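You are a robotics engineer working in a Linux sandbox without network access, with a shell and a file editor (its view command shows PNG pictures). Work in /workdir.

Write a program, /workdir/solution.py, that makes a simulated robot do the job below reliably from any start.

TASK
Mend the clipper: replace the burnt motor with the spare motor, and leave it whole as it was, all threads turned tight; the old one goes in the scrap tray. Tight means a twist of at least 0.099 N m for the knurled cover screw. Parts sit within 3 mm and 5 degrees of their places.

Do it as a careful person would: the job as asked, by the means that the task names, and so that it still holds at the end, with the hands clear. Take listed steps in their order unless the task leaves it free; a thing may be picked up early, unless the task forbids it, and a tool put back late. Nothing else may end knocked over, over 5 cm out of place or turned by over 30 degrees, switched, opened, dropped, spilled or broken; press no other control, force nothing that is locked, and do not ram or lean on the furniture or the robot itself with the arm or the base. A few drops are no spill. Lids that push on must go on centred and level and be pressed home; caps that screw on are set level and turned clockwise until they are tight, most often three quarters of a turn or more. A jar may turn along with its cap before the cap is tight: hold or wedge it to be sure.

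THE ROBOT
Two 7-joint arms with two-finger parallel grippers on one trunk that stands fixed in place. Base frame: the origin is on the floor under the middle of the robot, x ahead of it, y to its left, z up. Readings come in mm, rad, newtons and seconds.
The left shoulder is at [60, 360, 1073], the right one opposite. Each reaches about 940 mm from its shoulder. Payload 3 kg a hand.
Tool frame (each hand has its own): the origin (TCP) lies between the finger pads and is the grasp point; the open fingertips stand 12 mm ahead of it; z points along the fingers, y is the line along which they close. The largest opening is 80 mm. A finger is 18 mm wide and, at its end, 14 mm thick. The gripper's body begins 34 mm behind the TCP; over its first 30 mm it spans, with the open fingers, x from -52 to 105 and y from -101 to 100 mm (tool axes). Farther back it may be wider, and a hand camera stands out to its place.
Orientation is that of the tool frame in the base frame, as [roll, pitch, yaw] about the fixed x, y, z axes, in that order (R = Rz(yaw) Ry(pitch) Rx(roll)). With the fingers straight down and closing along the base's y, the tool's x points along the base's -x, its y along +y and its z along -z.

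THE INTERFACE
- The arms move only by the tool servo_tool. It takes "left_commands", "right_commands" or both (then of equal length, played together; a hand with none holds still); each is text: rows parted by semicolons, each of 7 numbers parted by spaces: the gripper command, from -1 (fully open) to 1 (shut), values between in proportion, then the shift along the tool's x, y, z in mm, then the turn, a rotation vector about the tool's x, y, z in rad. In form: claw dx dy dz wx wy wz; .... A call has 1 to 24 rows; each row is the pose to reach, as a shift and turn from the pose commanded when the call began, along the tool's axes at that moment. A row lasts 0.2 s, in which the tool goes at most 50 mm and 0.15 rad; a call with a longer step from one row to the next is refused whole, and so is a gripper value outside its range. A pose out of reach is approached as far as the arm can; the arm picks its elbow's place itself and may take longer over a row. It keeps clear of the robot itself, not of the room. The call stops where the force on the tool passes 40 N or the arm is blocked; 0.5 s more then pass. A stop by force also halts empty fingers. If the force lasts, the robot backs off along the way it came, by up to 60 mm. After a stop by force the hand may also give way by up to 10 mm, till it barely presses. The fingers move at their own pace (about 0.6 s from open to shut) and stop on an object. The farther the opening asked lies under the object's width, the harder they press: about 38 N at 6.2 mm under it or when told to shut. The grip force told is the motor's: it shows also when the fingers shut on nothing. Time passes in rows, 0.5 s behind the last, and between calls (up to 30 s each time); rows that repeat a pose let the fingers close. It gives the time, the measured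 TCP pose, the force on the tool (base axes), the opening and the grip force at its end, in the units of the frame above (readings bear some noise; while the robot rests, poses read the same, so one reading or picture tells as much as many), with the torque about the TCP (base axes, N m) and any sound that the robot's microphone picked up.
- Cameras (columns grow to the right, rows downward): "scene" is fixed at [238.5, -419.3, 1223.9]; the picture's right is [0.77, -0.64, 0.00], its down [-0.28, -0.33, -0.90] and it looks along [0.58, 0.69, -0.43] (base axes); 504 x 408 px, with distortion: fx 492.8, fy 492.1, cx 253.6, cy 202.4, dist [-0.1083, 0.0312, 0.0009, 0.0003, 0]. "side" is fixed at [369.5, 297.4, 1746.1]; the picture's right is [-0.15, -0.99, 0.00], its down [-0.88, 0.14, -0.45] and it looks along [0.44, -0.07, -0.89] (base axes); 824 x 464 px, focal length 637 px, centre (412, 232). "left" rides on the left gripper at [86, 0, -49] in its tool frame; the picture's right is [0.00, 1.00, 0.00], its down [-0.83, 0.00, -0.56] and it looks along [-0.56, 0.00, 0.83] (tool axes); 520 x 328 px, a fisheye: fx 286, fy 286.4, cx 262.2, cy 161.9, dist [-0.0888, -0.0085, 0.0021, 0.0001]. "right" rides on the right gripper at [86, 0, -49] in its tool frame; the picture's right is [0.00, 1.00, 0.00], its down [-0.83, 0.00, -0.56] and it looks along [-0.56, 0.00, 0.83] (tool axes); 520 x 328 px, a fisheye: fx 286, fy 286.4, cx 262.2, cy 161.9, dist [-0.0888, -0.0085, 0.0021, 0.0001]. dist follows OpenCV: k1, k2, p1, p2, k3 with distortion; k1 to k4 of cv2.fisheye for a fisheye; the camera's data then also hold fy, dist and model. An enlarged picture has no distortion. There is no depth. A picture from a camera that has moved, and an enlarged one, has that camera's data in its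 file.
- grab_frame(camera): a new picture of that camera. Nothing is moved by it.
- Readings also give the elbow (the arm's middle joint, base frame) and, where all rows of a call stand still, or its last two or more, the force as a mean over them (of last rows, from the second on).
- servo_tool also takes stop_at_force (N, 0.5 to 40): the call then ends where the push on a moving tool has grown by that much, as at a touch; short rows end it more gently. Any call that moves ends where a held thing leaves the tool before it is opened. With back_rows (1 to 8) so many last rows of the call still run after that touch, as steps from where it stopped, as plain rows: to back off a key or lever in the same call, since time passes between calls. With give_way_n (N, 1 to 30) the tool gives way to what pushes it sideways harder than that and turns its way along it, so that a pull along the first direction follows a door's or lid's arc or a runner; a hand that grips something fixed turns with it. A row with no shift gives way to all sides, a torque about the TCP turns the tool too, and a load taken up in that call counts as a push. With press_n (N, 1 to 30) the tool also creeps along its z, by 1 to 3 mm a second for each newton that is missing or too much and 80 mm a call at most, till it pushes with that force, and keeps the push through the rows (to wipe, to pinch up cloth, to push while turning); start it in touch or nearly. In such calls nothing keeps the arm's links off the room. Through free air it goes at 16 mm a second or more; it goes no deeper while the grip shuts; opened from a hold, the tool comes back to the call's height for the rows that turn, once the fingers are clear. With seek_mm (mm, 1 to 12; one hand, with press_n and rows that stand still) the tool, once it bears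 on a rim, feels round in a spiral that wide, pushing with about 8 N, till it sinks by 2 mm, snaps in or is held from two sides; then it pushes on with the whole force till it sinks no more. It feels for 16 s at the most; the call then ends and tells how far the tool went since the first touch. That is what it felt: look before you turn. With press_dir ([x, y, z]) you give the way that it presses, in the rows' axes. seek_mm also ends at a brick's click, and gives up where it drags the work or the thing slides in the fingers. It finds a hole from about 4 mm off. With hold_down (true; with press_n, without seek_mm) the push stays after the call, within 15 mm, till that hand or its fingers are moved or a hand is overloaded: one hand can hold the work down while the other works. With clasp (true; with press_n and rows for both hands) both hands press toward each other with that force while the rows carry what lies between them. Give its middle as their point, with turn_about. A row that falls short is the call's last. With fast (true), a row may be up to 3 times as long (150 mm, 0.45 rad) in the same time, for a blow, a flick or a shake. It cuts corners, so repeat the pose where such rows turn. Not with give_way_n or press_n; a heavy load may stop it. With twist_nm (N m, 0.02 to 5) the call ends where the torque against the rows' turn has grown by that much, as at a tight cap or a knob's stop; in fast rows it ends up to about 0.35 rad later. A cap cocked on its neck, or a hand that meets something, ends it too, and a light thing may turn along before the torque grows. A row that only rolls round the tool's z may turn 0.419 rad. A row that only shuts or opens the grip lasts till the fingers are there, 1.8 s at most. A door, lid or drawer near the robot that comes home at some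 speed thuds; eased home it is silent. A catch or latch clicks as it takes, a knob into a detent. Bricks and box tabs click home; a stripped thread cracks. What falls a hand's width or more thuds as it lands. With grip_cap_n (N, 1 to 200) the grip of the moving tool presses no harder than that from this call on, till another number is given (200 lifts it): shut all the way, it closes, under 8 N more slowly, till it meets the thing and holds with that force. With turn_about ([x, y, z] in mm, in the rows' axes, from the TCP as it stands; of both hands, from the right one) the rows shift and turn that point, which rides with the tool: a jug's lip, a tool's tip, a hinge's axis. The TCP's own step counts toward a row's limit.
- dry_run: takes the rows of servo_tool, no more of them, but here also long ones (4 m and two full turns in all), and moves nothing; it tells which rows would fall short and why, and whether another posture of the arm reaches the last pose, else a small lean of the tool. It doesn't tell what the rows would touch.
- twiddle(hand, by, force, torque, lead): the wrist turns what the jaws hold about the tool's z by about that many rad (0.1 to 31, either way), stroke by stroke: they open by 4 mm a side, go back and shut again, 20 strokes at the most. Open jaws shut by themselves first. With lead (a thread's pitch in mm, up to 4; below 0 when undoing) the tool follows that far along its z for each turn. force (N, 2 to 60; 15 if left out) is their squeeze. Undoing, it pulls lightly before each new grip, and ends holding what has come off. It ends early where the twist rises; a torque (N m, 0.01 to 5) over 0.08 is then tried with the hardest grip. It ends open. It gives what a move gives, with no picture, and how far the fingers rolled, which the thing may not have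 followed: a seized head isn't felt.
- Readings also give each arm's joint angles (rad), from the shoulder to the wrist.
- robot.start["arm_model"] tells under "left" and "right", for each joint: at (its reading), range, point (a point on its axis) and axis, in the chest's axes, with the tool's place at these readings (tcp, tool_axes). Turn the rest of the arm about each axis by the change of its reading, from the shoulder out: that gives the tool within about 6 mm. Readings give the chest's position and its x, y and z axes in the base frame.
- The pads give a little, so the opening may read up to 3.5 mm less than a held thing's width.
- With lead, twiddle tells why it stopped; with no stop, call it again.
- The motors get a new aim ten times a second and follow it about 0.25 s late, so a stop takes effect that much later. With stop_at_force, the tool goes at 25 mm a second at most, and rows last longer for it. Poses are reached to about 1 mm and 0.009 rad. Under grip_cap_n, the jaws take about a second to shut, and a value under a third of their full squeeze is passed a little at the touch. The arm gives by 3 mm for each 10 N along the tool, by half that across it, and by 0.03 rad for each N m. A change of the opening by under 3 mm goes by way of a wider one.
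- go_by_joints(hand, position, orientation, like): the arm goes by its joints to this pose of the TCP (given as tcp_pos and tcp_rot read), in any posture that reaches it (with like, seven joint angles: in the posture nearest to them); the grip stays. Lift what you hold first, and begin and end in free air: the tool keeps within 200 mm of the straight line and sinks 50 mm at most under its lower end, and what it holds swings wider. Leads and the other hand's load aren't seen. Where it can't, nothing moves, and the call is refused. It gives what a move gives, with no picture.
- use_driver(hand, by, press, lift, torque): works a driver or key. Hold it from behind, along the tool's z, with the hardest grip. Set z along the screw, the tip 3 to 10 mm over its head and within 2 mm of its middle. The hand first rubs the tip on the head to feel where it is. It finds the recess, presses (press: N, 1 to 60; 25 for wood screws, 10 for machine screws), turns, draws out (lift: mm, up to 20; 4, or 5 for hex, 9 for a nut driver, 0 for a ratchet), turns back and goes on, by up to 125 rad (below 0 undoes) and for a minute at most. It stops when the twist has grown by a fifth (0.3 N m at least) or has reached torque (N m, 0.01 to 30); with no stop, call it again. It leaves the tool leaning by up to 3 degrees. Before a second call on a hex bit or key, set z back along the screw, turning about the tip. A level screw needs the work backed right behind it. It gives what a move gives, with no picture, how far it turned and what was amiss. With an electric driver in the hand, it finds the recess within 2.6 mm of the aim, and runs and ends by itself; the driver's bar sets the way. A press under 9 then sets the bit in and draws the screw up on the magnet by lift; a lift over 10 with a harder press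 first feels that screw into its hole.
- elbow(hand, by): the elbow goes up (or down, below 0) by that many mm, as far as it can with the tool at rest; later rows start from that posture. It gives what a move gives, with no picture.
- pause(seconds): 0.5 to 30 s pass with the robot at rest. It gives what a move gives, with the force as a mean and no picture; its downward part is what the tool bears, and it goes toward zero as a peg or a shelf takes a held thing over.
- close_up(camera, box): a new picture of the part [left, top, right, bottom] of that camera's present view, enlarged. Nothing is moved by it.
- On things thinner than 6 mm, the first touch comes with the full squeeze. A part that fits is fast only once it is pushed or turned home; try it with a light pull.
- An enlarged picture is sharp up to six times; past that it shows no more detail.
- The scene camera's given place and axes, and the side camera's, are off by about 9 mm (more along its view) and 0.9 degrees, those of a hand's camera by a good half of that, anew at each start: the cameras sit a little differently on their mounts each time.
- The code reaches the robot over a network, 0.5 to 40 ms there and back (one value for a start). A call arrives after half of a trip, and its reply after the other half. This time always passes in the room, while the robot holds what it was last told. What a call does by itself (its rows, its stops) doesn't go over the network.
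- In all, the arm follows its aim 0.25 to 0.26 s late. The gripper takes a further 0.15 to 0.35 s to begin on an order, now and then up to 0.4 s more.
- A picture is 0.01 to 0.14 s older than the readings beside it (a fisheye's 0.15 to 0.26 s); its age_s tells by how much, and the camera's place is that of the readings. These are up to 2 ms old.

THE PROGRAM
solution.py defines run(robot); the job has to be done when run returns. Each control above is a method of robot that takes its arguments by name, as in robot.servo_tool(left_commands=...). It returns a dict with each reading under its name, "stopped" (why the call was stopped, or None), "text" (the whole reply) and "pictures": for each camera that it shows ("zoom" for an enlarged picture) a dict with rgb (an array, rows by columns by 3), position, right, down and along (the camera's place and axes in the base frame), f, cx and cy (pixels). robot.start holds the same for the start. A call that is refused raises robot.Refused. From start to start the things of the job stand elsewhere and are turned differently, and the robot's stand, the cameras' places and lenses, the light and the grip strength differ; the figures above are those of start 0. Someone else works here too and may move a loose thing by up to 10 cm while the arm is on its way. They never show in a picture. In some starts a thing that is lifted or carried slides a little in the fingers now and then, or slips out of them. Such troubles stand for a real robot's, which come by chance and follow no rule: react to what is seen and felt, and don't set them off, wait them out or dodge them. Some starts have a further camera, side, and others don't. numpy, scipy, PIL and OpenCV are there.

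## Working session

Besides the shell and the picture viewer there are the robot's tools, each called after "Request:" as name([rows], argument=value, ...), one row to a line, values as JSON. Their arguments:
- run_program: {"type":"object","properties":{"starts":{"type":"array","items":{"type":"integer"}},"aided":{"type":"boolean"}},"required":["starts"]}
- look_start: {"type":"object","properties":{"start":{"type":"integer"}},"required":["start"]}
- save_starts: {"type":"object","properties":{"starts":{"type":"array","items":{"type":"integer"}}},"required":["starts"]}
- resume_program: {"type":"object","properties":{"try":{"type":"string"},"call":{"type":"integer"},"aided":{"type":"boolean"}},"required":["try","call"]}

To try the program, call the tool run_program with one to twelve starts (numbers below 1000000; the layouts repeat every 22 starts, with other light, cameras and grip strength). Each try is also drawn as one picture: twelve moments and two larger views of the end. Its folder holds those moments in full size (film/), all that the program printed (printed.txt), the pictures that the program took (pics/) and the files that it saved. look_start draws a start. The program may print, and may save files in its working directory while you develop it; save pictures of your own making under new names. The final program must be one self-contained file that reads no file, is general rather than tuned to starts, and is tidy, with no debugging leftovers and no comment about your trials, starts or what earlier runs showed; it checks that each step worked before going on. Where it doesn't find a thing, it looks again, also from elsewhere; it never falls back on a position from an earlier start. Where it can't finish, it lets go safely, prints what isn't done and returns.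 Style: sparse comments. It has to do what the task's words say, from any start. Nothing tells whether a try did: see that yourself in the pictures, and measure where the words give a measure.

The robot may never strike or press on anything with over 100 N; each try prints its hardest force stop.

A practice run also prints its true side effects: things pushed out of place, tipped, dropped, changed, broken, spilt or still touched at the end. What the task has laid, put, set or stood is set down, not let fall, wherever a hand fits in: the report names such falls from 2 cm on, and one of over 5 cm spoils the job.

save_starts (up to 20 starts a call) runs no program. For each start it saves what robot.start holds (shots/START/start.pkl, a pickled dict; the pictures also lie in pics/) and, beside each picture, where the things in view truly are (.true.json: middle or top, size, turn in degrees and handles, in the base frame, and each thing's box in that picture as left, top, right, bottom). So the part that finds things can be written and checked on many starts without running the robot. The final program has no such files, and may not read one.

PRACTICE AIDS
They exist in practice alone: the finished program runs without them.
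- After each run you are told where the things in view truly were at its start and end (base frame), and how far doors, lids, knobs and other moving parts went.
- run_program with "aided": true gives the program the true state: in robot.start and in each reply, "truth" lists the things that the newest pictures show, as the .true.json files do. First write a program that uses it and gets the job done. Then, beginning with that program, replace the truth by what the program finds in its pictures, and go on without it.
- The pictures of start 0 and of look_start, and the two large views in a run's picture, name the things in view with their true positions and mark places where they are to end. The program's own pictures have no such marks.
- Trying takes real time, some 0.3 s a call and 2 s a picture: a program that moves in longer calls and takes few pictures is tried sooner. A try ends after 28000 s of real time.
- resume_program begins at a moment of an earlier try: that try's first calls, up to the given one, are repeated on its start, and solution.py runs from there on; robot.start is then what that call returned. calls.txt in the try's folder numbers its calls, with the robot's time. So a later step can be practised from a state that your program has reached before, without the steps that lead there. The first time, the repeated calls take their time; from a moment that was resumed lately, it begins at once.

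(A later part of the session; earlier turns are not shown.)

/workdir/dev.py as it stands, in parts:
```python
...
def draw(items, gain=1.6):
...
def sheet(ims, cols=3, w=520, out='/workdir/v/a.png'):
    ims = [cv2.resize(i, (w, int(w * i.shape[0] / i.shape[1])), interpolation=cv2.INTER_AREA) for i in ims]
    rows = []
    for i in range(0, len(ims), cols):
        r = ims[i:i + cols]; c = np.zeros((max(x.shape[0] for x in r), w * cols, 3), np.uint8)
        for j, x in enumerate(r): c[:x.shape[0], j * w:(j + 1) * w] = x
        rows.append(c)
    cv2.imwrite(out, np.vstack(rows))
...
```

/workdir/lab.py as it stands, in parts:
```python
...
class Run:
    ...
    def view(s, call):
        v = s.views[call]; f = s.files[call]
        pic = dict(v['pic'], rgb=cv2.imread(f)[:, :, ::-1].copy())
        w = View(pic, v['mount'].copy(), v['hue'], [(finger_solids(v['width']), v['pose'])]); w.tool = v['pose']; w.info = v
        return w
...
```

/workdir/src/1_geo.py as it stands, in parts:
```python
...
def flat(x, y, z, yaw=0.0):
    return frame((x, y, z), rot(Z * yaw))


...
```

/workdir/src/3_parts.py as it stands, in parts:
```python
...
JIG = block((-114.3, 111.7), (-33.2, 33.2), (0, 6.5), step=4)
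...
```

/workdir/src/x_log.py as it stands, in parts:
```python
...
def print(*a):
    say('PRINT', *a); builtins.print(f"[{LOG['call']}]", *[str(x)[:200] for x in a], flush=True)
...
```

```bash
cd /workdir; cat src/6_job.py
```

```text
# The job

PARKED = {'left': tool((450, 420, 1060), 0), 'right': tool((450, -420, 1060), 0)}
OVERVIEWS = [tool((x, y, 1080), yaw * DEG) for x, y, yaw in ((520, 250, 0), (520, -80, 0), (480, 80, 35), (480, 80, -35))]
HOVER, LIFTED_CLIPPER, TIGHT, AWKWARD = 55, 1.2, 0.14, 40
MOTOR_GAP = 2  # the fingers meet the clipper's rim with the motor this far above its seat
TRIALS = [(0, 0), (1.2, 0), (-1.2, 0), (0, 1.2), (0, -1.2), (2.4, 0), (-2.4, 0), (0, 0)]


def from_the_top(part, grip):
    yaws = np.arange(0, 360, 180 if part.turn else 30) + 90 * grip.axis[0]
    rolls, lifts = np.unique(np.linspace(-grip.roll, grip.roll, 5)), np.unique(np.linspace(0, grip.lift, 3))
    for yaw, pitch, roll, lift in grid(yaws, range(-40, 60, 10), rolls, lifts):
        lean = nudged(np.eye(4), [0, 0, 0, 50 * roll * DEG, 0, 0], part.middle)
        yield abs(pitch) / 2 + abs(roll) + 2 * lift, lean @ tool(grip.point + Z * lift, yaw * DEG, pitch * DEG)


def from_any_side(part, grip):
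    face = grid(*[np.linspace(-h, h, 7) if h else [0] for h in grip.face])
    rolls = np.unique(np.linspace(-grip.roll, grip.roll, 5))
    for y, angle, roll in itertools.product((grip.axis, -grip.axis), range(0, 360, 10), rolls):
        z = rot(y * angle * DEG) @ np.roll(y, 1)
        R = rot(X * roll * DEG) @ np.array([np.cross(y, z), y, z]).T
        for back, aside in grid(range(0, 19, 3), (-5, 0, 5)):
            cover = (abs(face @ R + (aside, 0, back)) < (8.5, 20, 11)).all(1).mean()
            if cover > 0.2:
                yield (60 - 35 * cover + abs(roll) / 4 + abs(aside) + back / 2,
                       frame(grip.point - R @ (aside, 0, back), R))


@functools.cache
def grasps(part):
    """(cost, the tool's pose in the part's frame, grip), the plainest first."""
    found = [(grip.cost + cost, grasp, grip) for grip in part.grips
             for cost, grasp in (from_any_side if grip.face else from_the_top)(part, grip)
             if distance(moved(grasp, HAND_POINTS), part.boxes) > 5]
    return sorted(found, key=lambda f: f[0])


class Job:
    def __init__(self, robot):
        self.robot, self.bench = robot, Bench()
        self.left, self.right = self.arms = Arm(robot, 'left'), Arm(robot, 'right')
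        self.spoilt = []  # tool poses at which something went wrong

    # Getting about

    def margin(self, arm, poses):
        if self.bench.z is None:
            return np.inf
        pts = arm.points()
        return self.bench.clearance(np.array([moved(T, pts) for T in poses])).min()

    def park(self, arm):
        if gap(arm.pose, PARKED[arm.side])[0] > 20:
            self.cross(arm, PARKED[arm.side])

    def travel(self, arm, goal):
        self.park(self.right if arm is self.left else self.left)
        self.cross(arm, goal)

    def cross(self, arm, goal):
        """Goes up, over and down, as low as keeps the hand and its load clear of everything."""
        start = arm.aim = arm.pose
        for height in np.arange(min(start[2, 3], goal[2, 3]), 1150, 5):
            A, B = (shifted(T, Z * max(height - T[2, 3], 0)) for T in (start, goal))
            if self.margin(arm, [A, *arm.line(A, B, 12)]) > 14:
                break
        why = arm.follow([A, A, B, B, goal], 22 if arm.part else 45)
        self.check_hold(arm)
        if why:
            raise Setback(f'the {arm.side} arm was stopped on its way: {why}')

    def look(self, arm, p, half, distance, yaw=0, pitch=0):
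        """A picture of p from about the given side, leaning as much as reach demands."""
        axis = np.cross(p - SHOULDER[arm.side], Z)
        for lean, more in grid(range(0, 56, 7), (0, 40, 80)):
            T = frame(p, rot(axis / norm(axis) * lean * DEG)) @ aimed_at(0 * Z, yaw * DEG, pitch * DEG, distance + more)
            if arm.reaches(T) and arm.spare_reach(T) > 10 and self.margin(arm, [T]) > 18:
                self.travel(arm, T)
                return arm.photo(p, half) if half else arm.photo()

    def look_round(self, p, half, distance, count):
        """Pictures of p from as many sides."""
        views = (self.look(self.left, p, half, distance, *side) for side in ((0, 0), (-90, 15), (70, 10), (-45, -10)))
        return list(itertools.islice(filter(None, views), count))

    # Finding things

    def overview(self, T):
        self.travel(self.left, T)
        return self.left.photo()

    def survey(self):
        bench, views, best = self.bench, [], (0.0, None)
        for T in OVERVIEWS:
            views.append(self.overview(T))
            if len(views) == 1:
                learn_mat_hue(views[0])
            best = max(best, spot_clipper(views[-1]), key=lambda f: f[0])
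            if len(views) > 1 and best[0] > 0.45:
                break
        if best[0] < 0.3:
            raise Stuck('the clipper was not found')
        self.place_clipper(best[1], views)
        self.learn_camera(self.left, [(250, 0, 0), (140, 60, 0), (170, 0, -20), (140, -90, 22), (210, -90, -10),
                                      (160, -160, 0)], views)
        for part in (STAND, SPARE, TRAY):
            self.hunt(part, views)
        self.learn_camera(self.right, [(300, 60, -12), (260, 0, -12), (280, 110, -5), (170, 50, 0)])

    def place_clipper(self, T, views):
        self.bench.z = T[2, 3]
        self.bench.poses.update({BODY: T, **{part: T @ frame(SEATS[part]) for part in (COVER, SCREW)}})
        self.bench.chart(views)

    def learn_camera(self, arm, sides, overviews=None):
        """Calibrates a hand's camera on the closed clipper. With overviews, it also refines the clipper's pose."""
        views, score = [], 0.0
        for side in sides:
            body = self.bench.poses[BODY]
            view = self.look(arm, moved(body, (-2, 0, 52)), 55, *side)
            if view:
                if not arm.mat_hue.any():
                    learn_mat_hue(arm.photo())
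                views.append(view)
                score, body = calibrate(views, body, loose=bool(overviews))
                if overviews:
                    self.place_clipper(body, overviews)
        if score < 0.4:
            raise Stuck(f'the {arm.side} camera does not show the clipper well enough')

    def hunt(self, part, views=()):
        """Finds a part whose place is not known: on the mat, in the tray or on the clipper."""
        bench, tried = self.bench, []
        last = bench.poses.pop(part, None)

        def on_bench(view):
            for p in bench.candidates(view, part)[:2] if view else ():
                if sum(norm(p - q) < 20 for q in tried) < 2:
                    tried.append(p)
                    close = self.look_round(p, part.size / 2 + 25, 130 + part.size, 2)
                    region = p + grid(range(-24, 25, 3), range(-24, 25, 3), range(-3, 28, 3))
                    if close and bench.identify(close, part, p, region):
                        return True

        def on_clipper():
            body = bench.poses[BODY]
            region = moved(body, grid(range(-120, 121, 4), range(-48, 49, 4), range(10, 70, 4)))
            p = moved(body, (-5, 0, 30))
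            return bench.identify(self.look_round(p, 115, 220, 3), part, p, region)

        if not (any(map(on_bench, views))
                or last is not None and on_bench(self.look(self.left, np.r_[last[:2, 3], bench.z], None, 260))
                or part.grips and on_clipper()
                or any(on_bench(self.overview(T)) for T in OVERVIEWS)):
            raise Stuck(f'the {part.name} was not found')
        if last is not None and part.turn == np.pi:
            T = bench.poses[part]
            bench.poses[part] = min(T, T @ frame(R=rot(Z * np.pi)), key=lambda T: gap(T, last)[1])

    def inspect(self):
        """Looks at the open clipper from its side and from its end."""
        for sides in (((0, 5), (-90, 10)), ((40, 0), (-60, -10))):
            p = moved(self.bench.poses[BODY], (-15, 0, 25))
            views = [view for side in sides if (view := self.look(self.left, p, 90, 175, *side))]
            if views and self.bench.refit_clipper(views):
                return
        raise Stuck('the open clipper is not seen where it was')

    # Places: lists of (cost, pose), the best first

    def seat(self, part):
        T = self.bench.poses[BODY] @ frame(SEATS[part])
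        return self.alike(part, shifted(T, Z * {SCREW: THREAD, SPARE: MOTOR_GAP}.get(part, 0)))

    def stand(self, part):
        return self.alike(part, shifted(self.bench.poses[STAND], Z * 6))

    @staticmethod
    def alike(part, T):
        return [(0, T @ frame(R=rot(Z * yaw * DEG))) for yaw in range(0, 360, 360 if part.turn else 15)]

    def tray(self, part):
        found = []
        for x, y, yaw in grid((-14, 0, 14), (-10, 0, 10), range(0, 360, 15)):
            T = part.resting(rot(Z * yaw * DEG), x, y, 4)
            if (abs(moved(T, part.pts)[:, :2]) < (44, 34)).all():
                found.append((np.hypot(x, y) / 2, self.bench.poses[TRAY] @ T))
        return sorted(found, key=lambda f: f[0])

    def on_mat(self, part, near, arm, ways):
        """Free places round the point near, from which that arm can take the part again."""
        bench, found = self.bench, []
        room = bench.room(part)
        spots = PLAN[::6, ::6][room[::6, ::6] > 30]
        far = norm((spots - near)[:, :2], axis=1) / 15
        far += np.maximum(norm((spots - SHOULDER[arm.side])[:, :2], axis=1) - 760, 0)
        for (extra, R), turn in itertools.product(ways, range(-150, 181, 30)):
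            T = part.resting(rot(Z * (heading(bench.poses[BODY]) + turn * DEG)) @ R, 0, 0, bench.z)
            free = room[cells(spots[:, None] + moved(T, part.skin))].min(1)
            cost = far + np.maximum(42 - free, 0) / 2 + np.where(free > 22, 0, np.inf)
            # A part that lies on its side is easiest to right with its top toward the robot.
            cost += extra + (20 * T[0, 2] if extra else abs(turn) / 15)
            found += [(cost[i], shifted(T, spots[i])) for i in np.argsort(cost)[:3 if extra else 20]]
        return sorted((f for f in found if f[0] < np.inf), key=lambda f: f[0])

    def mat(self, part):
        return self.on_mat(part, self.bench.poses[BODY][:3, 3] + (-90, 210, 0), self.left, [(0, np.eye(3))])

    def between(self, part):
        """Places where a part can wait for another grasp or the other hand: upright, else on a side, else anyhow."""
        poses = self.bench.poses
        taker = self.right if part is BURNT and poses[TRAY][1, 3] < 0 else self.left
        ways = [(100 * tilt(R), R) for R in part.rests[part is SCREW:]] + [(400, self.where(part)[:3, :3])]
        return self.on_mat(part, poses[BODY][:3, 3] * (1, 0, 0) - (100, 0, 0), taker, ways)

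    # Planning

    @property
    def holder(self):
        return next((arm for arm in self.arms if arm.part), None)

    def where(self, part):
        return self.holder.pose @ inv(self.holder.grasp) if self.holder else self.bench.poses[part]

    def effort(self, arm, part, T, grip):
        """How awkward the tool pose T is for taking or leaving the part."""
        if T[2, 2] > -0.45 or moved(T, finger_points(grip.width))[:, 2].min() < self.bench.z + 0.5:
            return np.inf
        if not (arm.reaches(T) and arm.reaches(shifted(T, Z * 40)) and arm.reaches(T @ frame(-Z * HOVER))):
            return np.inf
        fingers = self.bench.clearance(moved(T, finger_points(grip.width + grip.play)), [part])
        hand = self.bench.clearance(moved(T, HAND_POINTS), [part])
        if fingers < 0 or hand < 0:
            return np.inf
        failures = sum(off < 25 and turn < 0.25 for off, turn in (gap(T, S) for S in self.spoilt))
        return (3 * max(10 - hand, 0) + max(15 - arm.spare_reach(T), 0) + 2 * abs(arm.split(T)[2])
                + 20 * (1 + T[2, 2]) + 15 * failures)

    def plan(self, part, goals, arms):
        """The cheapest (arm, grasp, grip, goal) that takes the part to one of the goals, and its cost."""
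        best, least, holder = None, np.inf, self.holder
        ups = np.array([goal[2, :3] for _, goal in goals]).reshape(-1, 3)
        for arm in arms:
            options = [(0, arm.grasp, arm.grip)] if arm is holder else [] if holder else grasps(part)
            for cost, grasp, grip in options:
                cost += 10 * (arm is self.right)
                if cost < least and not holder:
                    cost += self.effort(arm, part, self.bench.poses[part] @ grasp, grip)
                for i in np.flatnonzero(ups @ grasp[:3, 2] < -0.45) if cost < least else ():
                    extra, goal = goals[i]
                    if cost + extra >= least:
                        break
                    total = cost + extra + self.effort(arm, part, goal @ grasp, grip)
                    if total < least:
                        best, least = (arm, grasp, grip, goal), total
        return best, least

    def next_carry(self, part, place, detour):
        """The place to go to next, and the plan for it. detour is what a stop on the mat is reckoned to cost."""
        free = [self.left] if self.bench.fitted(part) else self.arms
        plan, cost = self.plan(part, place(part), free if place == self.tray else [self.left])
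        if cost > 2 * detour:
            other, first = self.plan(part, self.between(part), free)
            if first + detour < cost:
                return self.between, other
        if not plan:
            raise Stuck(f'no way to carry the {part.name} was found')
        return place, plan

    def bring(self, part, place):
        """Takes a part to a place, by way of the mat if one grasp will not do, and tries afresh after setbacks."""
        bench, detour = self.bench, AWKWARD / 2
        self.spoilt = []
        for _ in range(14):
            try:
                if part not in bench.poses and not self.holder:
                    self.hunt(part)
                if place == self.tray and not self.holder and bench.in_tray(moved(bench.poses[part], part.middle)):
                    return
                way, (arm, grasp, grip, goal) = self.next_carry(part, place, detour)
                if not arm.part:
                    self.pick(arm, part, grasp, grip)
                self.put(arm, goal, way)
                if way == place:
                    return
                detour += AWKWARD
            except Misfit as setback:
                print(f'{part.name}: {setback}')
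                detour = -1000
            except Setback as setback:
                print(f'{part.name}: {setback}')
            if detour < 0 and not self.holder:
                detour = 2 * AWKWARD
                if place == self.seat:
                    self.inspect()
        raise Stuck(f'the {part.name} could not be put in its place')

    # Taking and leaving

    def check_hold(self, arm):
        if arm.part and arm.width < arm.grip.width - 7:
            part, arm.part = arm.part, None
            self.bench.poses[part] = arm.pose @ inv(arm.grasp)
            arm.jaws(60)
            self.hunt(part)
            raise Setback('it slipped from the fingers')

    def check_grasp(self, arm):
        """Sees how the part lies in the fingers. Tells whether it has slid there."""
        part = arm.part
        view = arm.photo(moved(self.where(part), part.middle), part.size / 2 + 18)
        view.hidden_by.pop()
        self.check_hold(arm)
        T, across, about = self.where(part), arm.pose[:3, 1], arm.grasp[:3, 3] + 6 * arm.grasp[:3, 2]
        poses = [nudged(T, [0, 0, -4, *(across * turn)], about) for turn in range(-18, 19, 3)]
        score, seen = match([view], part.solids, poses, 9, 1, (), (Z,), (across,), about=about)
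        slid = score > 0.4 and (norm(moved(seen, about) - moved(T, about)) > 1 or gap(seen, T)[1] > 2.5 * DEG)
        if slid:
            arm.grasp = inv(seen) @ arm.pose
        return slid

    def back_off(self, arm, T, why):
        """Gives up a grasp at the tool pose T."""
        self.spoilt.append(T)
        arm.go(arm.aim @ frame(-Z * HOVER))
        raise Setback(why)

    def take_hold(self, arm, part, grip):
        """Shuts the fingers on the part; its pose in the hand follows from the readings."""
        arm.jaws(0)
        if not grip.width - 4.5 < arm.width < grip.width + 2:
            arm.jaws(grip.width + grip.play)
            self.back_off(arm, arm.pose, 'the fingers did not close on it as they should')
        arm.part, arm.grasp, arm.grip = part, inv(self.bench.poses.pop(part)) @ arm.pose, grip

    def pick(self, arm, part, grasp, grip):
        bench, fitted = self.bench, self.bench.fitted(part)
        was = bench.poses[part]
        arm.opening = max(grip.width + grip.play, 36)
        self.travel(arm, was @ grasp @ frame(-Z * HOVER))
        if not bench.recheck(arm.photo(moved(was, part.middle), part.size / 2 + 25), part, 5 if fitted else 24):
            self.spoilt.append(was @ grasp)
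            self.hunt(part)
            raise Setback('it was not where it had been')
        if gap(was, bench.poses[part])[0] > 8 or (part.turn and gap(was, bench.poses[part])[1] > 0.15):
            raise Setback('it has moved')
        T = bench.poses[part] @ grasp if part.turn else shifted(was @ grasp, (bench.poses[part] - was)[:3, 3])
        arm.opening, above = grip.width + grip.play, T @ frame(-Z * 24)
        arm.go(above)
        arm.settle(above, min(grip.play / 12, 1))
        if gap(arm.pose, above)[0] > 3:
            self.back_off(arm, T, 'the hand does not get to it')
        if not arm.lower(T, 4, 4):
            arm.settle(T, 0.8)
        elif gap(arm.pose, T)[0] > 3:
            self.back_off(arm, T, 'the fingers met something on their way down')
        self.take_hold(arm, part, grip)
        centred = (inv(grasp) @ arm.grasp)[:3, 3] * (1, 0, 1) if part.turn else (inv(T) @ arm.pose)[2, 3] * Z
        arm.grasp = grasp @ frame(centred)
        if fitted:
            self.draw_out(arm)
        arm.rise(20, 7)
        self.check_hold(arm)

    def draw_out(self, arm):
        """Lifts a part off its seat. If it snaps in, a slight twist braces the clipper in its jig."""
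        start = arm.aim
        for way in (0, 1, -1, 1, -1)[arm.part is CLAMP:]:
            for _ in range(6 * abs(way)):
                arm.go(frame(arm.aim[:3, 3], rot(Z * way * 0.015) @ arm.aim[:3, :3]))
                if abs(arm.read('moment')[2]) > 0.5:
                    break
            arm.rise(8, 0.7 if way else 2)
            arm.go(shifted(start, Z * 9))
            if arm.load() < LIFTED_CLIPPER:
                return
            arm.go(start, 2)
        self.let_go(arm)
        raise Setback('it does not come off the clipper')

    def let_go(self, arm):
        self.bench.poses[arm.part], arm.part = self.where(arm.part), None
        arm.jaws(arm.grip.width + arm.grip.play)
        arm.go(arm.aim @ frame(-Z * HOVER), 15)

    def height(self, arm, goal):
        """How far the held part is above its goal."""
        return (moved(self.where(arm.part), arm.part.middle) - moved(goal, arm.part.middle))[2]

    def insert(self, arm, goal):
        part = arm.part
        for offset in TRIALS[:3 if part is SCREW else None]:
            T = goal @ frame((*offset, 0)) @ arm.grasp
            above = shifted(T, Z * (14 if part is COVER else 11))
            arm.go(above, 5)
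            arm.settle(above, 0.5)
            arm.lower(shifted(T, -Z * 6))
            self.check_hold(arm)
            if part is SCREW and self.height(arm, goal) > 1.8:
                arm.seek()
            elif part is not SCREW and self.height(arm, goal) < 3:
                arm.lower(shifted(arm.aim, -Z * 5), 6, 1)
            self.check_hold(arm)
            if self.height(arm, goal) < 1.8 or self.check_grasp(arm) and self.height(arm, goal) < 1.8:
                return
            arm.rise(above[2, 3] - arm.aim[2, 3], 4)
        arm.rise(20)
        raise (Setback if part is SCREW else Misfit)('it does not go down into its place')

    def put(self, arm, goal, place):
        bench, part, snug = self.bench, arm.part, place in (self.seat, self.stand)
        self.travel(arm, shifted(goal, Z * 30) @ arm.grasp)
        if gap(arm.pose, shifted(goal, Z * 30) @ arm.grasp)[0] > 8:
            self.spoilt.append(goal @ arm.grasp)
            raise Setback('the hand does not get to its place')
        if self.check_grasp(arm):
            raise Setback('it slid in the fingers')
        if place == self.tray:
            was = bench.poses[TRAY]
            if not bench.recheck(arm.photo(was[:3, 3], 85), TRAY):
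                self.hunt(TRAY)
                raise Setback('the tray was not where it had been')
            if gap(was, bench.poses[TRAY])[0] > 4 or gap(was, bench.poses[TRAY])[1] > 0.1:
                raise Setback('the tray has moved')
        if snug:
            self.insert(arm, goal)
        else:
            arm.lower(shifted(goal, Z * 10) @ arm.grasp, 4, 4) or arm.lower(shifted(goal, -Z * 8) @ arm.grasp)
            self.check_hold(arm)
            if self.height(arm, goal) > 11:
                self.spoilt += [goal @ arm.grasp] * 3
                arm.rise(20)
                raise Setback('something is in its way')
        self.let_go(arm)
        bench.poses[part] = goal = shifted(goal, -Z * MOTOR_GAP * (snug and part is SPARE))
        view = arm.photo(moved(goal, part.middle), part.size / 2 + 25)
        if tilt(goal) > 0.01 or not bench.recheck(view, part, 6 if snug else 16):
            self.hunt(part)
            raise Setback('it has to be taken again')
        off, turn = gap(goal, bench.poses[part])
        if place == self.seat and (off > 2.8 or part.turn and turn > 4 * DEG):
            raise Setback('it does not sit in its place')

    # The screw

    def over_screw(self):
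        """Sets the open fingers round the screw's head. Returns the grip point and the free range of yaw."""
        bench, arm = self.bench, self.left
        p = moved(bench.poses[SCREW], SCREW.grips[0].point)
        yaws = np.arange(-150, 111, 5) * DEG
        room = np.array([bench.clearance(moved(tool(p, yaw), HAND_POINTS), [SCREW]) if arm.reaches(tool(p, yaw)) else -99
                         for yaw in yaws])
        _, i, n = max((min(room[i:i + n + 1].min(), 15) + n / 2 - abs(yaws[i + n // 2]), i, n)
                      for n in range(12, 29, 2) for i in range(len(yaws) - n))
        if room[i:i + n + 1].min() < 0:
            raise Stuck('the hand has no room to turn the screw')
        arm.opening = 32
        self.travel(arm, tool(p + Z * HOVER, yaws[i + n // 2]))
        if not bench.recheck(arm.photo(p - Z * 10, 30), SCREW, 6):
            raise Setback('the screw is not seen in the cover')
        p = moved(bench.poses[SCREW], SCREW.grips[0].point)
        T = tool(p, yaws[i + n // 2])
        arm.go(shifted(T, Z * 15))
        arm.settle(shifted(T, Z * 15), 0.8)
        if arm.lower(T, 4, 4) and gap(arm.pose, T)[0] > 3:
            self.back_off(arm, T, 'the fingers met something on their way down to the screw')
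        return p, yaws[i], yaws[i + n]

    def leave_screw(self):
        self.left.jaws(32)
        self.left.rise(HOVER)

    def stroke(self, p, start, end, opening, **options):
        """Rolls the open hand to start, grips and turns toward end along the thread. Returns the angle turned."""
        arm = self.left

        def roll(opening, a, b, rise, **options):
            first, n = arm.aim, int(abs(b - a) / 0.38) + 1
            rows = [shifted(first, Z * rise * k / n) @ frame(R=rot(-Z * (b - a) * k / n)) for k in range(n + 1)]
            return arm.play([(opening, T) for T in rows], **options)

        roll(26, arm.split(arm.aim)[1], start, 0)
        if gap(arm.pose, tool(p, start))[0] > 0.9:
            arm.settle(tool(p, start), 0.7)
        why = roll(opening, start, end, (end - start) / (2 * np.pi) * PITCH, **options)
        if not 11 < arm.width < 18:
            self.leave_screw()
            raise Setback("the screw's head is not between the fingers")
        return arm.split(arm.pose)[1] - start, why

    def unscrew(self):
        arm = self.left
        p, low, high = self.over_screw()
        turns, enough = 0.0, THREAD / PITCH + 0.4
        while turns < 12:
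            angle, _ = self.stroke(p + Z * min(turns * PITCH, THREAD), low, high, 0)
            turns += max(angle, 0.3) / (2 * np.pi)
            if turns > enough:
                start = arm.aim
                arm.rise(4, 2)
                if arm.load() < LIFTED_CLIPPER:
                    self.bench.poses[SCREW] = frame(arm.pose[:3, 3] - SCREW.grips[0].point)
                    self.take_hold(arm, SCREW, SCREW.grips[0])
                    arm.rise(20, 7)
                    return
                arm.go(start, 2)
                enough = turns + 0.7
        self.leave_screw()
        raise Stuck('the screw does not come out')

    def tighten(self):
        arm = self.left
        p, low, high = self.over_screw()
        turns, proofs = 0.0, 0
        while turns < 10 and proofs < 2:
            here = p - Z * min(turns * PITCH, THREAD)
            if not proofs:
                angle, why = self.stroke(here, high, low, 11, twist_nm=0.06)
                turns += max(-angle, 0.3) / (2 * np.pi)
            if proofs or why and turns > 4:
                arm.jaws(26)
                arm.go(tool(here, high))
                arm.settle(tool(here, high), 0.6)
                arm.reply = self.robot.twiddle(hand=arm.side, by=1.0, force=30, torque=TIGHT, lead=PITCH)
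                arm.aim, arm.opening = arm.pose, 26
                proofs = proofs + 1 if 'torque' in (arm.reply['stopped'] or '') else 0
        self.leave_screw()
        if proofs < 2:
            raise Stuck('the screw does not come tight')

    # The steps

    def take_off_cover(self):
        self.bring(COVER, self.mat)
        for part in (BURNT, YOKE, CLAMP):
            self.bench.poses[part] = self.bench.poses[BODY] @ frame(SEATS[part])

    def steps(self):
        def carry(part, place):
            return functools.partial(self.bring, part, place)

        steps = [('find the parts', self.survey),
                 ('undo the screw', self.unscrew),
                 ('put the screw in its stand', carry(SCREW, self.stand)),
                 ('take off the cover', self.take_off_cover),
                 ('look into the clipper', self.inspect),
                 ('take out the clamp', carry(CLAMP, self.mat)),
                 ('take out the yoke', carry(YOKE, self.mat)),
                 ('put the burnt motor in the scrap tray', carry(BURNT, self.tray))]
        for part in (SPARE, YOKE, CLAMP, COVER):
            steps += [(f'find the seat of the {part.name}', self.inspect), (f'fit the {part.name}', carry(part, self.seat))]
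        return steps + [('set the screw in', carry(SCREW, self.seat)), ('tighten the screw', self.tighten)]

    def clear_hands(self):
        """Sets down what is still held and parks both hands."""
        if self.holder:
            self.holder.lower(shifted(self.holder.pose, -Z * 300), 3, 4)
            self.let_go(self.holder)
        for arm in self.arms:
            self.park(arm)


def run(robot):
    job = Job(robot)
    steps, setbacks = job.steps(), 0
    while steps:
        try:
            steps[0][1]()
            steps, setbacks = steps[1:], 0
        except (Setback, Stuck, robot.Refused) as trouble:
            print(f'{steps[0][0]}: {trouble}')
            setbacks += 1
            if isinstance(trouble, Stuck) or setbacks > 2:
                break
    try:
        job.clear_hands()
    except (Setback, Stuck, robot.Refused) as trouble:
        print(f'park the hands: {trouble}')
    print('Not done: ' + '; '.join(name for name, _ in steps) if steps else 'The clipper is mended.')
```

```bash
cd /workdir; cat dev.py; cat mock.py | head -80; nproc; ./lg 029 1 | tail -25; echo; ./lg 029 3 | tail -22; echo; ./lg 029 9 | tail -22
```

```text
import json, glob, cv2, numpy as np
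np.set_printoptions(precision=2, suppress=True, linewidth=150)
def loadpic(f):
    f = f[:-4] if f.endswith('.png') else f
    pic = json.load(open(f + '.json')); pic['rgb'] = cv2.imread(f + '.png')[:, :, ::-1].copy(); return pic
def draw(items, gain=1.6):
    ims = {}
    for view, solids, T, others in items:
        if id(view) not in ims: ims[id(view)] = np.clip(255 * (view.rgb[:, :, ::-1] / 255.) ** (1 / gain), 0, 255).astype(np.uint8).copy()
        im = ims[id(view)]
        P, uv, n, w = view.contour(solids, T, others)
        for u, k in zip(uv, w):
            cv2.circle(im, (int(u[0] * 16), int(u[1] * 16)), 14, (0, 255, 0) if k > 0.5 else (255, 255, 0), -1, cv2.LINE_AA, 4)
    return list(ims.values())
def sheet(ims, cols=3, w=520, out='/workdir/v/a.png'):
    ims = [cv2.resize(i, (w, int(w * i.shape[0] / i.shape[1])), interpolation=cv2.INTER_AREA) for i in ims]
    rows = []
    for i in range(0, len(ims), cols):
        r = ims[i:i + cols]; c = np.zeros((max(x.shape[0] for x in r), w * cols, 3), np.uint8)
        for j, x in enumerate(r): c[:x.shape[0], j * w:(j + 1) * w] = x
        rows.append(c)
    cv2.imwrite(out, np.vstack(rows))
OFF0 = np.array([.27, -1.03, 1.6]); M0 = np.array([5.0, 2.95, 6.1, .55, .85, .52])
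def pic0(run, n):
    pic = loadpic(f'/workdir/runs/{run:03d}_start0/pics/{n:03d}_zoom'); pic['position'] = np.array(pic['position']) - OFF0; return pic
def SC(*s): return np.diag([*s, 1.])
# kinematic stand-in: checks row limits and the flow of the job, with perfect sight
import sys, os, json, glob, pickle
os.makedirs('/tmp/mock', exist_ok=True); os.chdir('/tmp/mock')
src = ''.join(open(f).read() for f in sorted(glob.glob('/workdir/src/[0-9]_*.py')))
exec(compile(src, 'sol', 'exec'))
def world(n):
    f = sorted(glob.glob(f'/workdir/runs/*_start{n}/bench.pkl'))
    if f: return pickle.load(open(f[-1], 'rb'))
    T = {}
    for f in glob.glob(f'/workdir/shots/{n}/pics/*.true.json'):
        for t in json.load(open(f))['things']: T[t['name']] = t
    b = flat(*T['hair clipper body']['centre'][:2], 742, -np.pi / 2)
    P = {'clipper': b, 'screw stand': b @ frame((-175, 10, 0)), 'spare motor': SPARE.resting(rot(Z * T['spare motor']['yaw'] * DEG), *T['spare motor']['centre'][:2], 742),
         'scrap tray': flat(*(T['scrap tray'].get('top') or T['scrap tray']['centre'])[:2], 742, T['scrap tray']['yaw'] * DEG)}
    mat = (abs(PLAN[..., 0] - b[0, 3] - 40) < 210) & (abs(PLAN[..., 1] - 130) < 500)
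    return 742, P, [([(np.array([0, 58, -100]), np.array([300, 480, 300]))], flat(b[0, 3] + 52, b[1, 3] + 29, 742) @ frame(R=rot(Y * CARD_LEAN)))], mat
class Robot:
    class Refused(Exception): pass
    def __init__(s, n):
        s.start = pickle.load(open('/workdir/shots/0/start.pkl', 'rb')); s.r = dict(s.start); s.t = 0; s.calls = 0; s.turn = 0; s.least = {}
        s.T = {k: frame(s.start[k + '_tcp_pos'], Rotation.from_euler('xyz', s.start[k + '_tcp_rot']).as_matrix()) for k in ('left', 'right')}
    def reply(s, stopped=None):
        s.calls += 1; r = dict(s.r, stopped=stopped)
        for k, T in s.T.items():
            r[k + '_tcp_pos'] = T[:3, 3].copy(); r[k + '_tcp_rot'] = Rotation.from_matrix(T[:3, :3]).as_euler('xyz'); r[k + '_mean force'] = [0, 0, 0]
        return r
    def pause(s, seconds): s.t += seconds; return s.reply()
    def twiddle(s, **k): return s.reply('torque')
    def servo_tool(s, left_commands=None, right_commands=None, **o):
        k = 'left' if left_commands else 'right'; rows = np.array([r.split() for r in (left_commands or right_commands).split(';')], float)
        assert len(rows) <= 24; T0 = s.T[k]; arm = getattr(s.job, k); s.t += 0.5
        for row in rows:
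            T = T0 @ frame(row[1:4], rot(row[4:])); d, a = gap(s.T[k], T); w = rotvec(inv(s.T[k]) @ T); s.t += 0.2
            assert d <= 50 and (a <= 0.15 or a <= 0.419 and norm(w[:2]) < 1e-3), (d, a)
            if arm.spare_reach(T) < -1: print('   short', k, T[:3, 3].round(), round(arm.spare_reach(T)))
            f = sys._getframe(); names = []
            while f: names.append(f.f_code.co_name); f.f_code.co_name == 'put' and arm.part and setattr(s, 'goal', f.f_locals['goal'] @ arm.grasp); f = f.f_back
            if 'put' in names and 'lower' in names and T[2, 3] < s.goal[2, 3]: s.T[k] = s.goal; return s.reply('force')
            if 'twist_nm' in o:
                s.turn += a
                if s.turn > 38: return s.reply('torque')
            s.T[k] = T; op = (1 - row[0]) * 40
            wide = next((fr for fr in [sys._getframe(i) for i in range(1, len(names))] if fr.f_code.co_name == 'take_hold'), None)
            s.r[k + '_gripper_width'] = arm.grip.width - 1 if arm.part else wide.f_locals['grip'].width - 1 if wide else max(op, 15)
        return s.reply()
for n in map(int, sys.argv[1:]):
    z, P, card, mat = world(n); robot = Robot(n); print('=== layout', n)
    P = {p: P[p.name] for p in (BODY, STAND, SPARE, TRAY)}
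    Arm.photo = lambda self, p=None, half=None: type('V', (), dict(hidden_by=[]))()
    def survey(self):
        robot.job = self; b = self.bench; b.z, b.card, b.mat = z, card, mat; b.poses = dict(P); b.poses.update({p: P[BODY] @ frame(SEATS[p]) for p in (COVER, SCREW)})
    Job.survey = survey; Bench.recheck = lambda *a, **k: True; Job.check_grasp = lambda *a, **k: None; Bench.refit_clipper = lambda *a: True; Job.hunt = lambda *a: None
    if not hasattr(Job, 'plan0'): Job.plan0, Job.over0 = Job.plan, Job.over_screw
    import time
    def plan(self, part, goals, arms):
        t = time.time(); r, cost = Job.plan0(self, part, goals, arms)
        if r:
            out = []
            for T in ([self.bench.poses[part] @ r[1]] if part in self.bench.poses else []) + [r[3] @ r[1]]:
                lean, yaw, _ = r[0].split(T); out.append(f'{T[:3, 3].round()} yaw {yaw / DEG:.0f} reach {r[0].spare_reach(T):.0f} hand {self.bench.clearance(moved(T, HAND_POINTS), [part]):.0f}')
            print(f'{part.name:12s} {cost:.0f} {r[0].side} z{r[1][2, 3]:.0f} lean {norm(lean) / DEG:.0f}:', ' -> '.join(out), f'{time.time() - t:.1f}s' * (time.time() - t > 1))
        else: print(part.name, 'no plan', f'{time.time() - t:.1f}s')
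        return r, cost
    def over(self):
        r = Job.over0(self); print('arc', round(r[1] / DEG), round(r[2] / DEG)); return r
    Job.plan, Job.over_screw = plan, over
    run(robot); print('calls', robot.calls, 'time', round(robot.t))
2
[203 389] load 0.17
[204 390] put yoke mat tcp [769.9 400.06 764.4]
[207 396] see check_grasp yoke 0.73 at [770.2 399.3 786.14] yaw -30.3 tilt 1.2 true [770.0, 399.0, 786.0] -31.0 tilt 0 pic 207
[209 400] ! left [770.8 399.2 764.6] w 25.4 touch 
[213 404] see recheck yoke 0.91 at [771.72 399.91 754.08] yaw -30.6 tilt 0.0 true [772.0, 400.0, 754.0] -31.0 tilt 0 pic 213
[213 404] plan burnt motor none
[213 404] plan burnt motor 15: left grasp [0. 0. 21.] lean 0 yaw -90 goal [694.99 64. 742.08] -90 spare 93 hand 28
[213 404] pick left burnt motor
[216 418] see recheck burnt motor 0.90 at [789.57 144.22 764.08] yaw -89.8 tilt 0.0 true [790.0, 144.0, 764.0] -90.0 tilt 0 pic 216
[222 425] holds w 25.3 grip 44.9 at [790. 153.3 775.3]
[224 428] ! left [791.9 154.1 786.2] w 0.0 the held thing left the tool; the commanded pose is now the measured one 
[225 429] load -0.17
[227 432] hunt burnt motor
[236 452] see identify burnt motor 0.27 at [597.43 370.2 752.08] yaw -90.2 tilt 0.0 true [791.0, 145.0, 764.0] -90.0 tilt 0 pic 236
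[242 478] see identify burnt motor 0.25 at [597.52 389.39 752.08] yaw -90.5 tilt 0.0 true [791.0, 145.0, 764.0] -90.0 tilt 0 pic 242
[252 510] see identify burnt motor 0.30 at [794.57 147.8 755.58] yaw -93.7 tilt 90.0 true [791.0, 145.0, 764.0] -90.0 tilt 0 pic 252
[261 546] see identify burnt motor 0.23 at [866.3 674.15 755.58] yaw -81.1 tilt 90.0 true [791.0, 145.0, 764.0] -90.0 tilt 0 pic 261
[267 571] see identify burnt motor 0.15 at [900.18 627.78 755.58] yaw -0.6 tilt 90.0 true [791.0, 145.0, 764.0] -90.0 tilt 0 pic 267
[278 608] see identify burnt motor 0.26 at [795.89 739.2 770.08] yaw 89.7 tilt 90.0 true [791.0, 145.0, 764.0] -90.0 tilt 0 pic 278
[284 630] see identify burnt motor 0.11 at [805.97 330.91 770.08] yaw 67.4 tilt 90.0 true [791.0, 145.0, 764.0] -90.0 tilt 0 pic 284
[294 665] see identify burnt motor 0.22 at [844.7 690.81 755.58] yaw -172.8 tilt 90.0 true [791.0, 145.0, 764.0] -90.0 tilt 0 pic 294
[303 699] see identify burnt motor 0.20 at [647.12 -297.46 755.58] yaw 179.8 tilt 90.0 true [791.0, 145.0, 764.0] -90.0 tilt 0 pic 303
[303 699] PRINT put the burnt motor in the scrap tray: the burnt motor was not found
[304 716] PRINT Not done: put the burnt motor in the scrap tray; find the seat of the spare motor; fit the spare motor; find the seat of the yoke; fit the yoke; find the seat of the clamp; f
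[304 716] end

[13 30] cal 2 0.84 [739.68 55.66 738.88] -89.6 mount [-3.43 -0.72 -0.5 0.65 -0.19 -0.03] true [740.0, 55.0, 768.0] -90.0 tilt 0
[16 35] cal 3 0.82 [739.51 55.48 743.07] -89.9 mount [-3.05 1.33 -4.09 0.59 -0.43 0.47] true [740.0, 55.0, 768.0] -90.0 tilt 0
[19 41] cal 4 0.82 [739.95 54.49 741.05] -90.1 mount [-3.79 -1.56 -2.08 -0.3 -0.55 0.71] true [740.0, 55.0, 768.0] -90.0 tilt 0
[22 46] cal 5 0.82 [740.01 54.47 741.01] -90.1 mount [-3.95 -1.59 -2.02 -0.31 -0.48 0.74] true [740.0, 55.0, 768.0] -90.0 tilt 0
[25 51] cal 6 0.83 [739.91 54.45 741.03] -90.2 mount [-3.73 -1.71 -1.96 -0.36 -0.61 0.81] true [740.0, 55.0, 768.0] -90.0 tilt 0
[25 51] hunt screw stand
[32 65] see identify screw stand 0.93 at [749.88 229.5 749.07] yaw -1.7 tilt 0.0 pic 32
[32 65] hunt spare motor
[38 82] see identify spare motor 0.07 at [963.8 8.97 754.53] yaw -89.6 tilt 90.0 true [770.0, -101.0, 752.0] 162.0 tilt 0 pic 38
[44 104] see identify spare motor 0.08 at [963.63 -31.68 751.03] yaw -89.7 tilt 0.0 true [770.0, -101.0, 752.0] 162.0 tilt 0 pic 44
[50 133] see identify spare motor 0.26 at [954.89 221.27 754.53] yaw 2.1 tilt 90.0 true [770.0, -101.0, 752.0] 162.0 tilt 0 pic 50
[61 164] see identify spare motor 0.32 at [736.36 78.67 751.03] yaw 0.3 tilt 0.0 true [770.0, -101.0, 752.0] 162.0 tilt 0 pic 61
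[70 193] see identify spare motor 0.10 at [981.01 3.57 754.53] yaw -127.8 tilt 90.0 true [770.0, -101.0, 752.0] 162.0 tilt 0 pic 70
[76 214] see identify spare motor 0.08 at [963.79 -34.91 751.03] yaw -89.7 tilt 0.0 true [770.0, -101.0, 752.0] 162.0 tilt 0 pic 76
[85 247] see identify spare motor 0.15 at [959.54 212.74 754.53] yaw -17.9 tilt 90.0 true [770.0, -101.0, 752.0] 162.0 tilt 0 pic 85
[95 281] see identify spare motor 0.07 at [669.13 591.82 754.53] yaw -92.1 tilt 90.0 true [770.0, -101.0, 752.0] 162.0 tilt 0 pic 95
[99 302] see identify spare motor 0.22 at [999.97 139. 751.03] yaw 89.8 tilt 0.0 true [770.0, -101.0, 752.0] 162.0 tilt 0 pic 99
[109 330] see identify spare motor 0.06 at [706.01 -396.65 754.53] yaw -0.2 tilt 90.0 true [770.0, -101.0, 752.0] 162.0 tilt 0 pic 109
[115 353] see identify spare motor 0.08 at [760.17 -400.8 751.03] yaw -0.7 tilt 0.0 true [770.0, -101.0, 752.0] 162.0 tilt 0 pic 115
[115 353] PRINT find the parts: the spare motor was not found
[117 370] PRINT Not done: find the parts; undo the screw; put the screw in its stand; take off the cover; look into the clipper; take out the clamp; take out the yoke; put the burnt motor in
[117 370] end

[325 579] see recheck clamp 0.88 at [695.39 188.79 757.59] yaw -90.3 tilt 0.0 true [695.0, 188.0, 758.0] -90.0 tilt 0 pic 325
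[331 587] holds w 34.1 grip 38.6 at [695.5 188.2 766.4]
[332 588] put clamp seat tcp [789.99 103.56 778.4]
[335 592] see check_grasp clamp 0.83 at [789.63 103.43 799.58] yaw -90.2 tilt 1.0 true [790.0, 103.0, 800.0] -90.0 tilt 0 pic 335
[338 597] ! left [789.6 104. 778.5] w 34.1 touch | heard snap 
[339 598] ! left [790. 103.9 778.5] w 34.1 touch 
[343 602] see recheck clamp 0.90 at [790.07 104.14 769.59] yaw -89.9 tilt 0.0 true [790.0, 104.0, 770.0] -90.0 tilt 0 pic 343
[349 612] see refit_clipper clipper 0.68 at [791.17 118.71 767.93] yaw -89.9 tilt 0.0 true [790.0, 105.0, 768.0] -90.0 tilt 0 pic 346
[349 612] refit True [790.07 104.03 741.74] -90.2 true [790.0, 105.0, 768.0] -90.0 tilt 0 [346, 349]
[349 612] plan cover 2: left grasp [0. 0. 17.] lean 0 yaw -90 goal [790.12 119.03 762.74] -90 spare 28 hand 28
[349 612] pick left cover
[352 616] see recheck cover 0.19 at [672.16 335.39 756.37] yaw -97.8 tilt 0.0 true [646.0, 338.0, 757.0] -91.0 tilt 0 pic 352
[352 616] hunt cover
[361 631] see identify cover 0.39 at [645.81 359.47 756.37] yaw -91.0 tilt 0.0 true [646.0, 338.0, 757.0] -91.0 tilt 0 pic 361
[367 648] see identify cover 0.40 at [644.76 315.78 756.37] yaw -91.1 tilt 0.0 true [646.0, 338.0, 757.0] -91.0 tilt 0 pic 367
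[377 674] see identify cover 0.32 at [790.73 92.42 756.37] yaw 90.1 tilt 0.0 true [646.0, 338.0, 757.0] -91.0 tilt 0 pic 377
[386 696] see identify cover 0.39 at [645.41 359.29 756.37] yaw -91.0 tilt 0.0 true [646.0, 338.0, 757.0] -91.0 tilt 0 pic 386
[392 714] see identify cover 0.39 at [645.2 315.93 756.37] yaw -90.9 tilt 0.0 true [646.0, 338.0, 757.0] -91.0 tilt 0 pic 392
[407 748] see identify cover 0.11 at [616.48 581.51 764.54] yaw -89.7 tilt 90.0 true [646.0, 338.0, 757.0] -91.0 tilt 0 pic 407
[407 748] PRINT fit the cover: the cover was not found
[408 758] PRINT Not done: fit the cover; set the screw in; tighten the screw
[408 758] end
```

```bash
cd /workdir; ls runs | tail -40 | tr '\n' ' '; echo; for s in 4 19; do echo == $s; ./lg 029 $s | grep -B4 -A8 "left the tool" | cut -c1-170; done; echo == 027 2;  ./lg 027 2 | grep -B4 -A4 "left the tool" | cut -c1-170; grep -l "left the tool" runs/*/log.txt
```

```text
014_start0 015_start0 016_start0 017_start0 018_start0 019_start0 020_start0 021_start0 022_start10 022_start14 022_start17 022_start8 023_start0 024_start0 025_start0 025_start14 025_start17 025_start8 026_start0 026_start14 026_start17 026_start8 027_start14 027_start2 028_start0 028_start14 028_start2 028_start5 029_start0 029_start1 029_start10 029_start16 029_start17 029_start19 029_start3 029_start4 029_start6 029_start7 029_start8 029_start9 
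== 4
== 19
[254 521] pick left spare motor
[257 534] see recheck spare motor 0.82 at [847.31 9.2 751.64] yaw 68.2 tilt 0.0 true [847.0, 9.0, 752.0] 68.0 tilt 0 pic 257
[264 543] holds w 55.0 grip 40.3 at [842.7 10.3 759.6]
[265 544] put spare motor between tcp [695. -0.31 759.6]
[266 549] ! left [695.5 -0.9 790.5] w 0.1 the held thing left the tool; the commanded pose is now the measured one 
[267 550] hunt spare motor
[276 570] see identify spare motor 0.06 at [905.12 157.91 755.14] yaw 4.3 tilt 90.0 true [691.0, -6.0, 752.0] 0.0 tilt 0 pic 276
[282 596] see identify spare motor 0.77 at [690.74 -5.94 751.64] yaw 0.2 tilt 0.0 true [691.0, -6.0, 752.0] 0.0 tilt 0 pic 282
[282 596] PRINT spare motor: it slipped from the fingers
[282 596] plan spare motor 12: left grasp [0. 0. 19.] lean 0 yaw -90 goal [790.26 154.28 755.64] -90 spare 37 hand 23
[282 596] pick left spare motor
[285 615] see recheck spare motor 0.80 at [690.91 -6.17 751.64] yaw 0.0 tilt 0.0 true [691.0, -6.0, 752.0] 0.0 tilt 0 pic 285
[288 620] holds w 25.9 grip 39.8 at [681.9 -6. 760.8]
== 027 2
[245 406] see recheck burnt motor 0.82 at [690.55 95.39 763.98] yaw -90.4 tilt 0.0 d [1.13 -0.51 0.] true [691.0, 95.0, 764.0] -91.0 tilt 0 pic 245
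[249 411] holds w 25.2 grip 42.3 at [690.4 104.2 776.4]
[252 415] load 0.46
[253 416] put burnt motor tray tcp [636.2 -159.1 768.4]
[254 418] ! left [671.3 10.6 829.3] w 0.1 the held thing left the tool; the commanded pose is now the measured one 
[255 420] hunt burnt motor
[259 433] ? left hand out of reach, approached as far as the arm can: row 10 (row 10: the arm would meet the other arm; short by 8.0 mm and 0.0 rad)
[261 434] see identify burnt motor 0.44 at [496.38 -275.61 751.98] yaw -89.8 tilt 0.0 d [-11.12 15.39 0.] true [691.0, 96.0, 769.0] -68.0 tilt 42 pic 261
[264 446] see identify burnt motor 0.43 at [493.72 271.9 751.98] yaw -89.9 tilt 0.0 d [0.22 -17.1 0.] true [691.0, 96.0, 769.0] -68.0 tilt 42 pic 264
runs/026_start17/log.txt
runs/027_start14/log.txt
runs/027_start2/log.txt
runs/028_start2/log.txt
runs/029_start1/log.txt
runs/029_start19/log.txt
```

```bash
cd /workdir; ./lg 029 4 | grep -B6 -A6 "hunt spare" | tail -16| cut -c1-170; echo; ./lg 027 14 | grep -B5 -A3 "left the tool" | cut -c1-170; echo; ./lg 026 17 | grep -B4 -A3 "left the tool" | cut -c1-170;  echo; ./lg 028 2 | grep -B4 -A3 "left the tool" | cut -c1-170; echo;  ./lg 029 7 | grep PRINT; for s in 0 4 6 7 8 10 16 17 19; do echo $s $(./lg 029 $s | grep -c "slid; grasp"); done
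```

```text
[53 118] cal 2 0.87 [689.78 104.42 741.56] -90.2 mount [-3.37 1.01 2.03 0.62 -0.87 -0.43] true [690.0, 105.0, 768.0] -90.0 tilt 0
[56 124] cal 3 0.87 [689.6 104.37 741.54] -90.2 mount [-4.46 0.86 1.73 0.64 -0.48 -0.27] true [690.0, 105.0, 768.0] -90.0 tilt 0
--
[231 407] see refit_clipper clipper 0.67 at [690.24 118.1 767.75] yaw -90.3 tilt 0.0 true [690.0, 104.0, 768.0] -90.0 tilt 0 pic 228
[231 407] refit True [689.4 103.58 741.56] -90.5 true [690.0, 104.0, 768.0] -90.0 tilt 0 [228, 231]
[231 407] plan spare motor 12: left grasp [0. 0. 19.] lean 0 yaw -91 goal [689.4 103.58 755.56] -91 spare 115 hand 23
[231 407] pick left spare motor
[234 416] see recheck spare motor 0.78 at [781.8 45.2 751.56] yaw 4.4 tilt 0.0 true [782.0, 45.0, 752.0] 5.0 tilt 0 pic 234
[237 421] holds w 25.6 grip 40.1 at [772.8 44.7 760.1]
[239 423] hunt spare motor
[248 441] see identify spare motor 0.19 at [949.62 -87.65 751.56] yaw -90.1 tilt 0.0 true [785.0, 46.0, 752.0] -7.0 tilt 0 pic 248
[254 467] see identify spare motor 0.78 at [784.32 45.26 751.56] yaw -7.0 tilt 0.0 true [785.0, 46.0, 752.0] -7.0 tilt 0 pic 254
[254 467] PRINT spare motor: it slipped from the fingers
[254 467] plan spare motor 13: left grasp [0. 0. 19.] lean 0 yaw -91 goal [689.4 103.58 755.56] -91 spare 115 hand 23
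[254 467] pick left spare motor
[257 488] see recheck spare motor 0.78 at [784.58 45.23 751.56] yaw -6.9 tilt 0.0 true [785.0, 46.0, 752.0] -7.0 tilt 0 pic 257

[437 616] plan spare motor 4: left grasp [0. 0. 22.] lean 0 yaw -90 goal [690.42 103.55 753.99] -90 spare 115 hand 24
[437 616] pick left spare motor
[441 625] see recheck spare motor 0.82 at [590.48 -5.3 751.99] yaw -89.2 tilt 0.0 d [0.19 0.53 0.] true [590.0, -5.0, 752.0] -89.0 tilt 0 pic 441
[444 630] holds w 25.2 grip 44.9 at [591.7 4. 763.5]
[445 631] put spare motor seat tcp [690.41 103.83 775.5]
[446 634] ! left [689.8 105.3 805.] w 0.1 the held thing left the tool; the commanded pose is now the measured one 
[447 636] hunt spare motor
[453 649] see identify spare motor 0.04 at [868.45 -30.81 769.99] yaw -28.9 tilt 90.0 d [13.95 -4.31 18.] true [620.0, 55.0, 752.0] -102.0 tilt 0 pic 453
[456 659] see identify spare motor 0.04 at [838.85 -32.46 755.49] yaw -1.1 tilt 90.0 d [-5.65 -3.96 3.5] true [620.0, 55.0, 752.0] -102.0 tilt 0 pic 456

[284 371] ! left [851.2 379.9 780.2] w 15.0 touch 
[292 378] ! left [848.8 379.9 776.4] w 15.0 touch 
[297 383] ! left [850. 376.7 781.2] w 15.0 touch 
[308 392] ! left [850.1 381. 778.7] w 15.0 touch 
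[311 394] ! left [852.4 378.1 786.1] w 0.0 the held thing left the tool; the commanded pose is now the measured one 
[312 395] ! left [852.6 378.4 786.1] w 0.0 touch 
[313 397] hunt screw
[319 405] see identify screw 0.71 at [861.65 377.29 749.71] yaw -20.7 tilt 90.0 d [3.15 2.29 -2.3] true [852.0, 378.0, 761.0] 35.0 tilt 25 pic 319

[45 52] TEST cap 200 zm 23.9 w 25.1 25.1 25.1 F 42.3 tcp over axis 13.9 13.4 13.7 tilt 1 1
[46 54] ! right [747.2 -111.5 765.6] w 25.1 touch 
[60 72] TEST cap 200 zm 24.9 w 24.9 24.9 24.9 F 42.4 tcp over axis 14.9 14.1 14.9 tilt 0 0
[80 96] TEST cap 200 zm 27.0 w 23.9 23.9 0.0 F 32.3 tcp over axis 17.0 16.8 22.2 tilt 6 0
[81 97] ! right [745.9 -112.4 774.2] w 0.0 the held thing left the tool; the commanded pose is now the measured one 
[93 109] ! right [745.9 -109.9 774.1] w 0.0 the force on the tool passed its limit at 40 N (the readings are from after the 
[100 119] TEST cap 200 zm 32.1 w 0.0 0.0 0.0 F 32.2 tcp over axis 22.1 27.0 28.0 tilt 0 0
[101 121] ! right [746.6 -109.5 774.1] w 0.0 touch 
--
[144 171] TEST cap 12 zm 23.2 w 25.8 25.8 25.8 F 9.0 tcp over axis 13.2 13.4 13.0 tilt 0 0
[145 173] ! right [749.2 -106.7 765.] w 25.8 touch 
[161 194] TEST cap 12 zm 24.8 w 25.4 25.4 25.4 F 11.2 tcp over axis 14.8 15.1 14.5 tilt 0 0
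[162 196] ! right [750.7 -106.3 766.7] w 25.4 touch 
[177 213] ! right [727.6 -105.9 774.2] w 11.2 the held thing left the tool; the commanded pose is now the measured one 
[180 218] TEST cap 12 zm 26.2 w 24.9 24.9 0.0 F 5.5 tcp over axis 16.2 15.9 22.3 tilt 0 0
[181 220] ! right [730.9 -106.5 774.1] w 0.0 touch 
[198 242] TEST cap 12 zm 27.9 w 23.7 23.7 23.7 F 8.7 tcp over axis 17.9 17.8 17.7 tilt 0 0

[514 830] PRINT The clipper is mended.
0 1
4 0
6 10
7 2
8 1
10 1
16 0
17 0
19 1
```

```bash
cd /workdir; cat > /tmp/t1.py <<'E'
from lab import *
ims=[]
for s in (3,9,1,19):
    R=Run(29,s); cs=[c for c in R.views if not R.files[c].endswith('zoom.png') and R.views[c]['side']=='left']
    print(s,cs)
    for c in (cs[:2] if s==3 else cs[3:5] if s!=19 else cs[-2:]):
        ims.append(draw([(R.view(c),[JIG],flat(0,0,0),())],1.3)[0])
sheet(ims,2,520)
E
./py /tmp/t1.py
```

```text
3 [4, 7, 64, 79, 89, 103]
9 [4, 7, 355, 380, 395, 398, 401]
1 [4, 7, 230, 255, 271, 288, 297]
19 [4, 7, 270]
```

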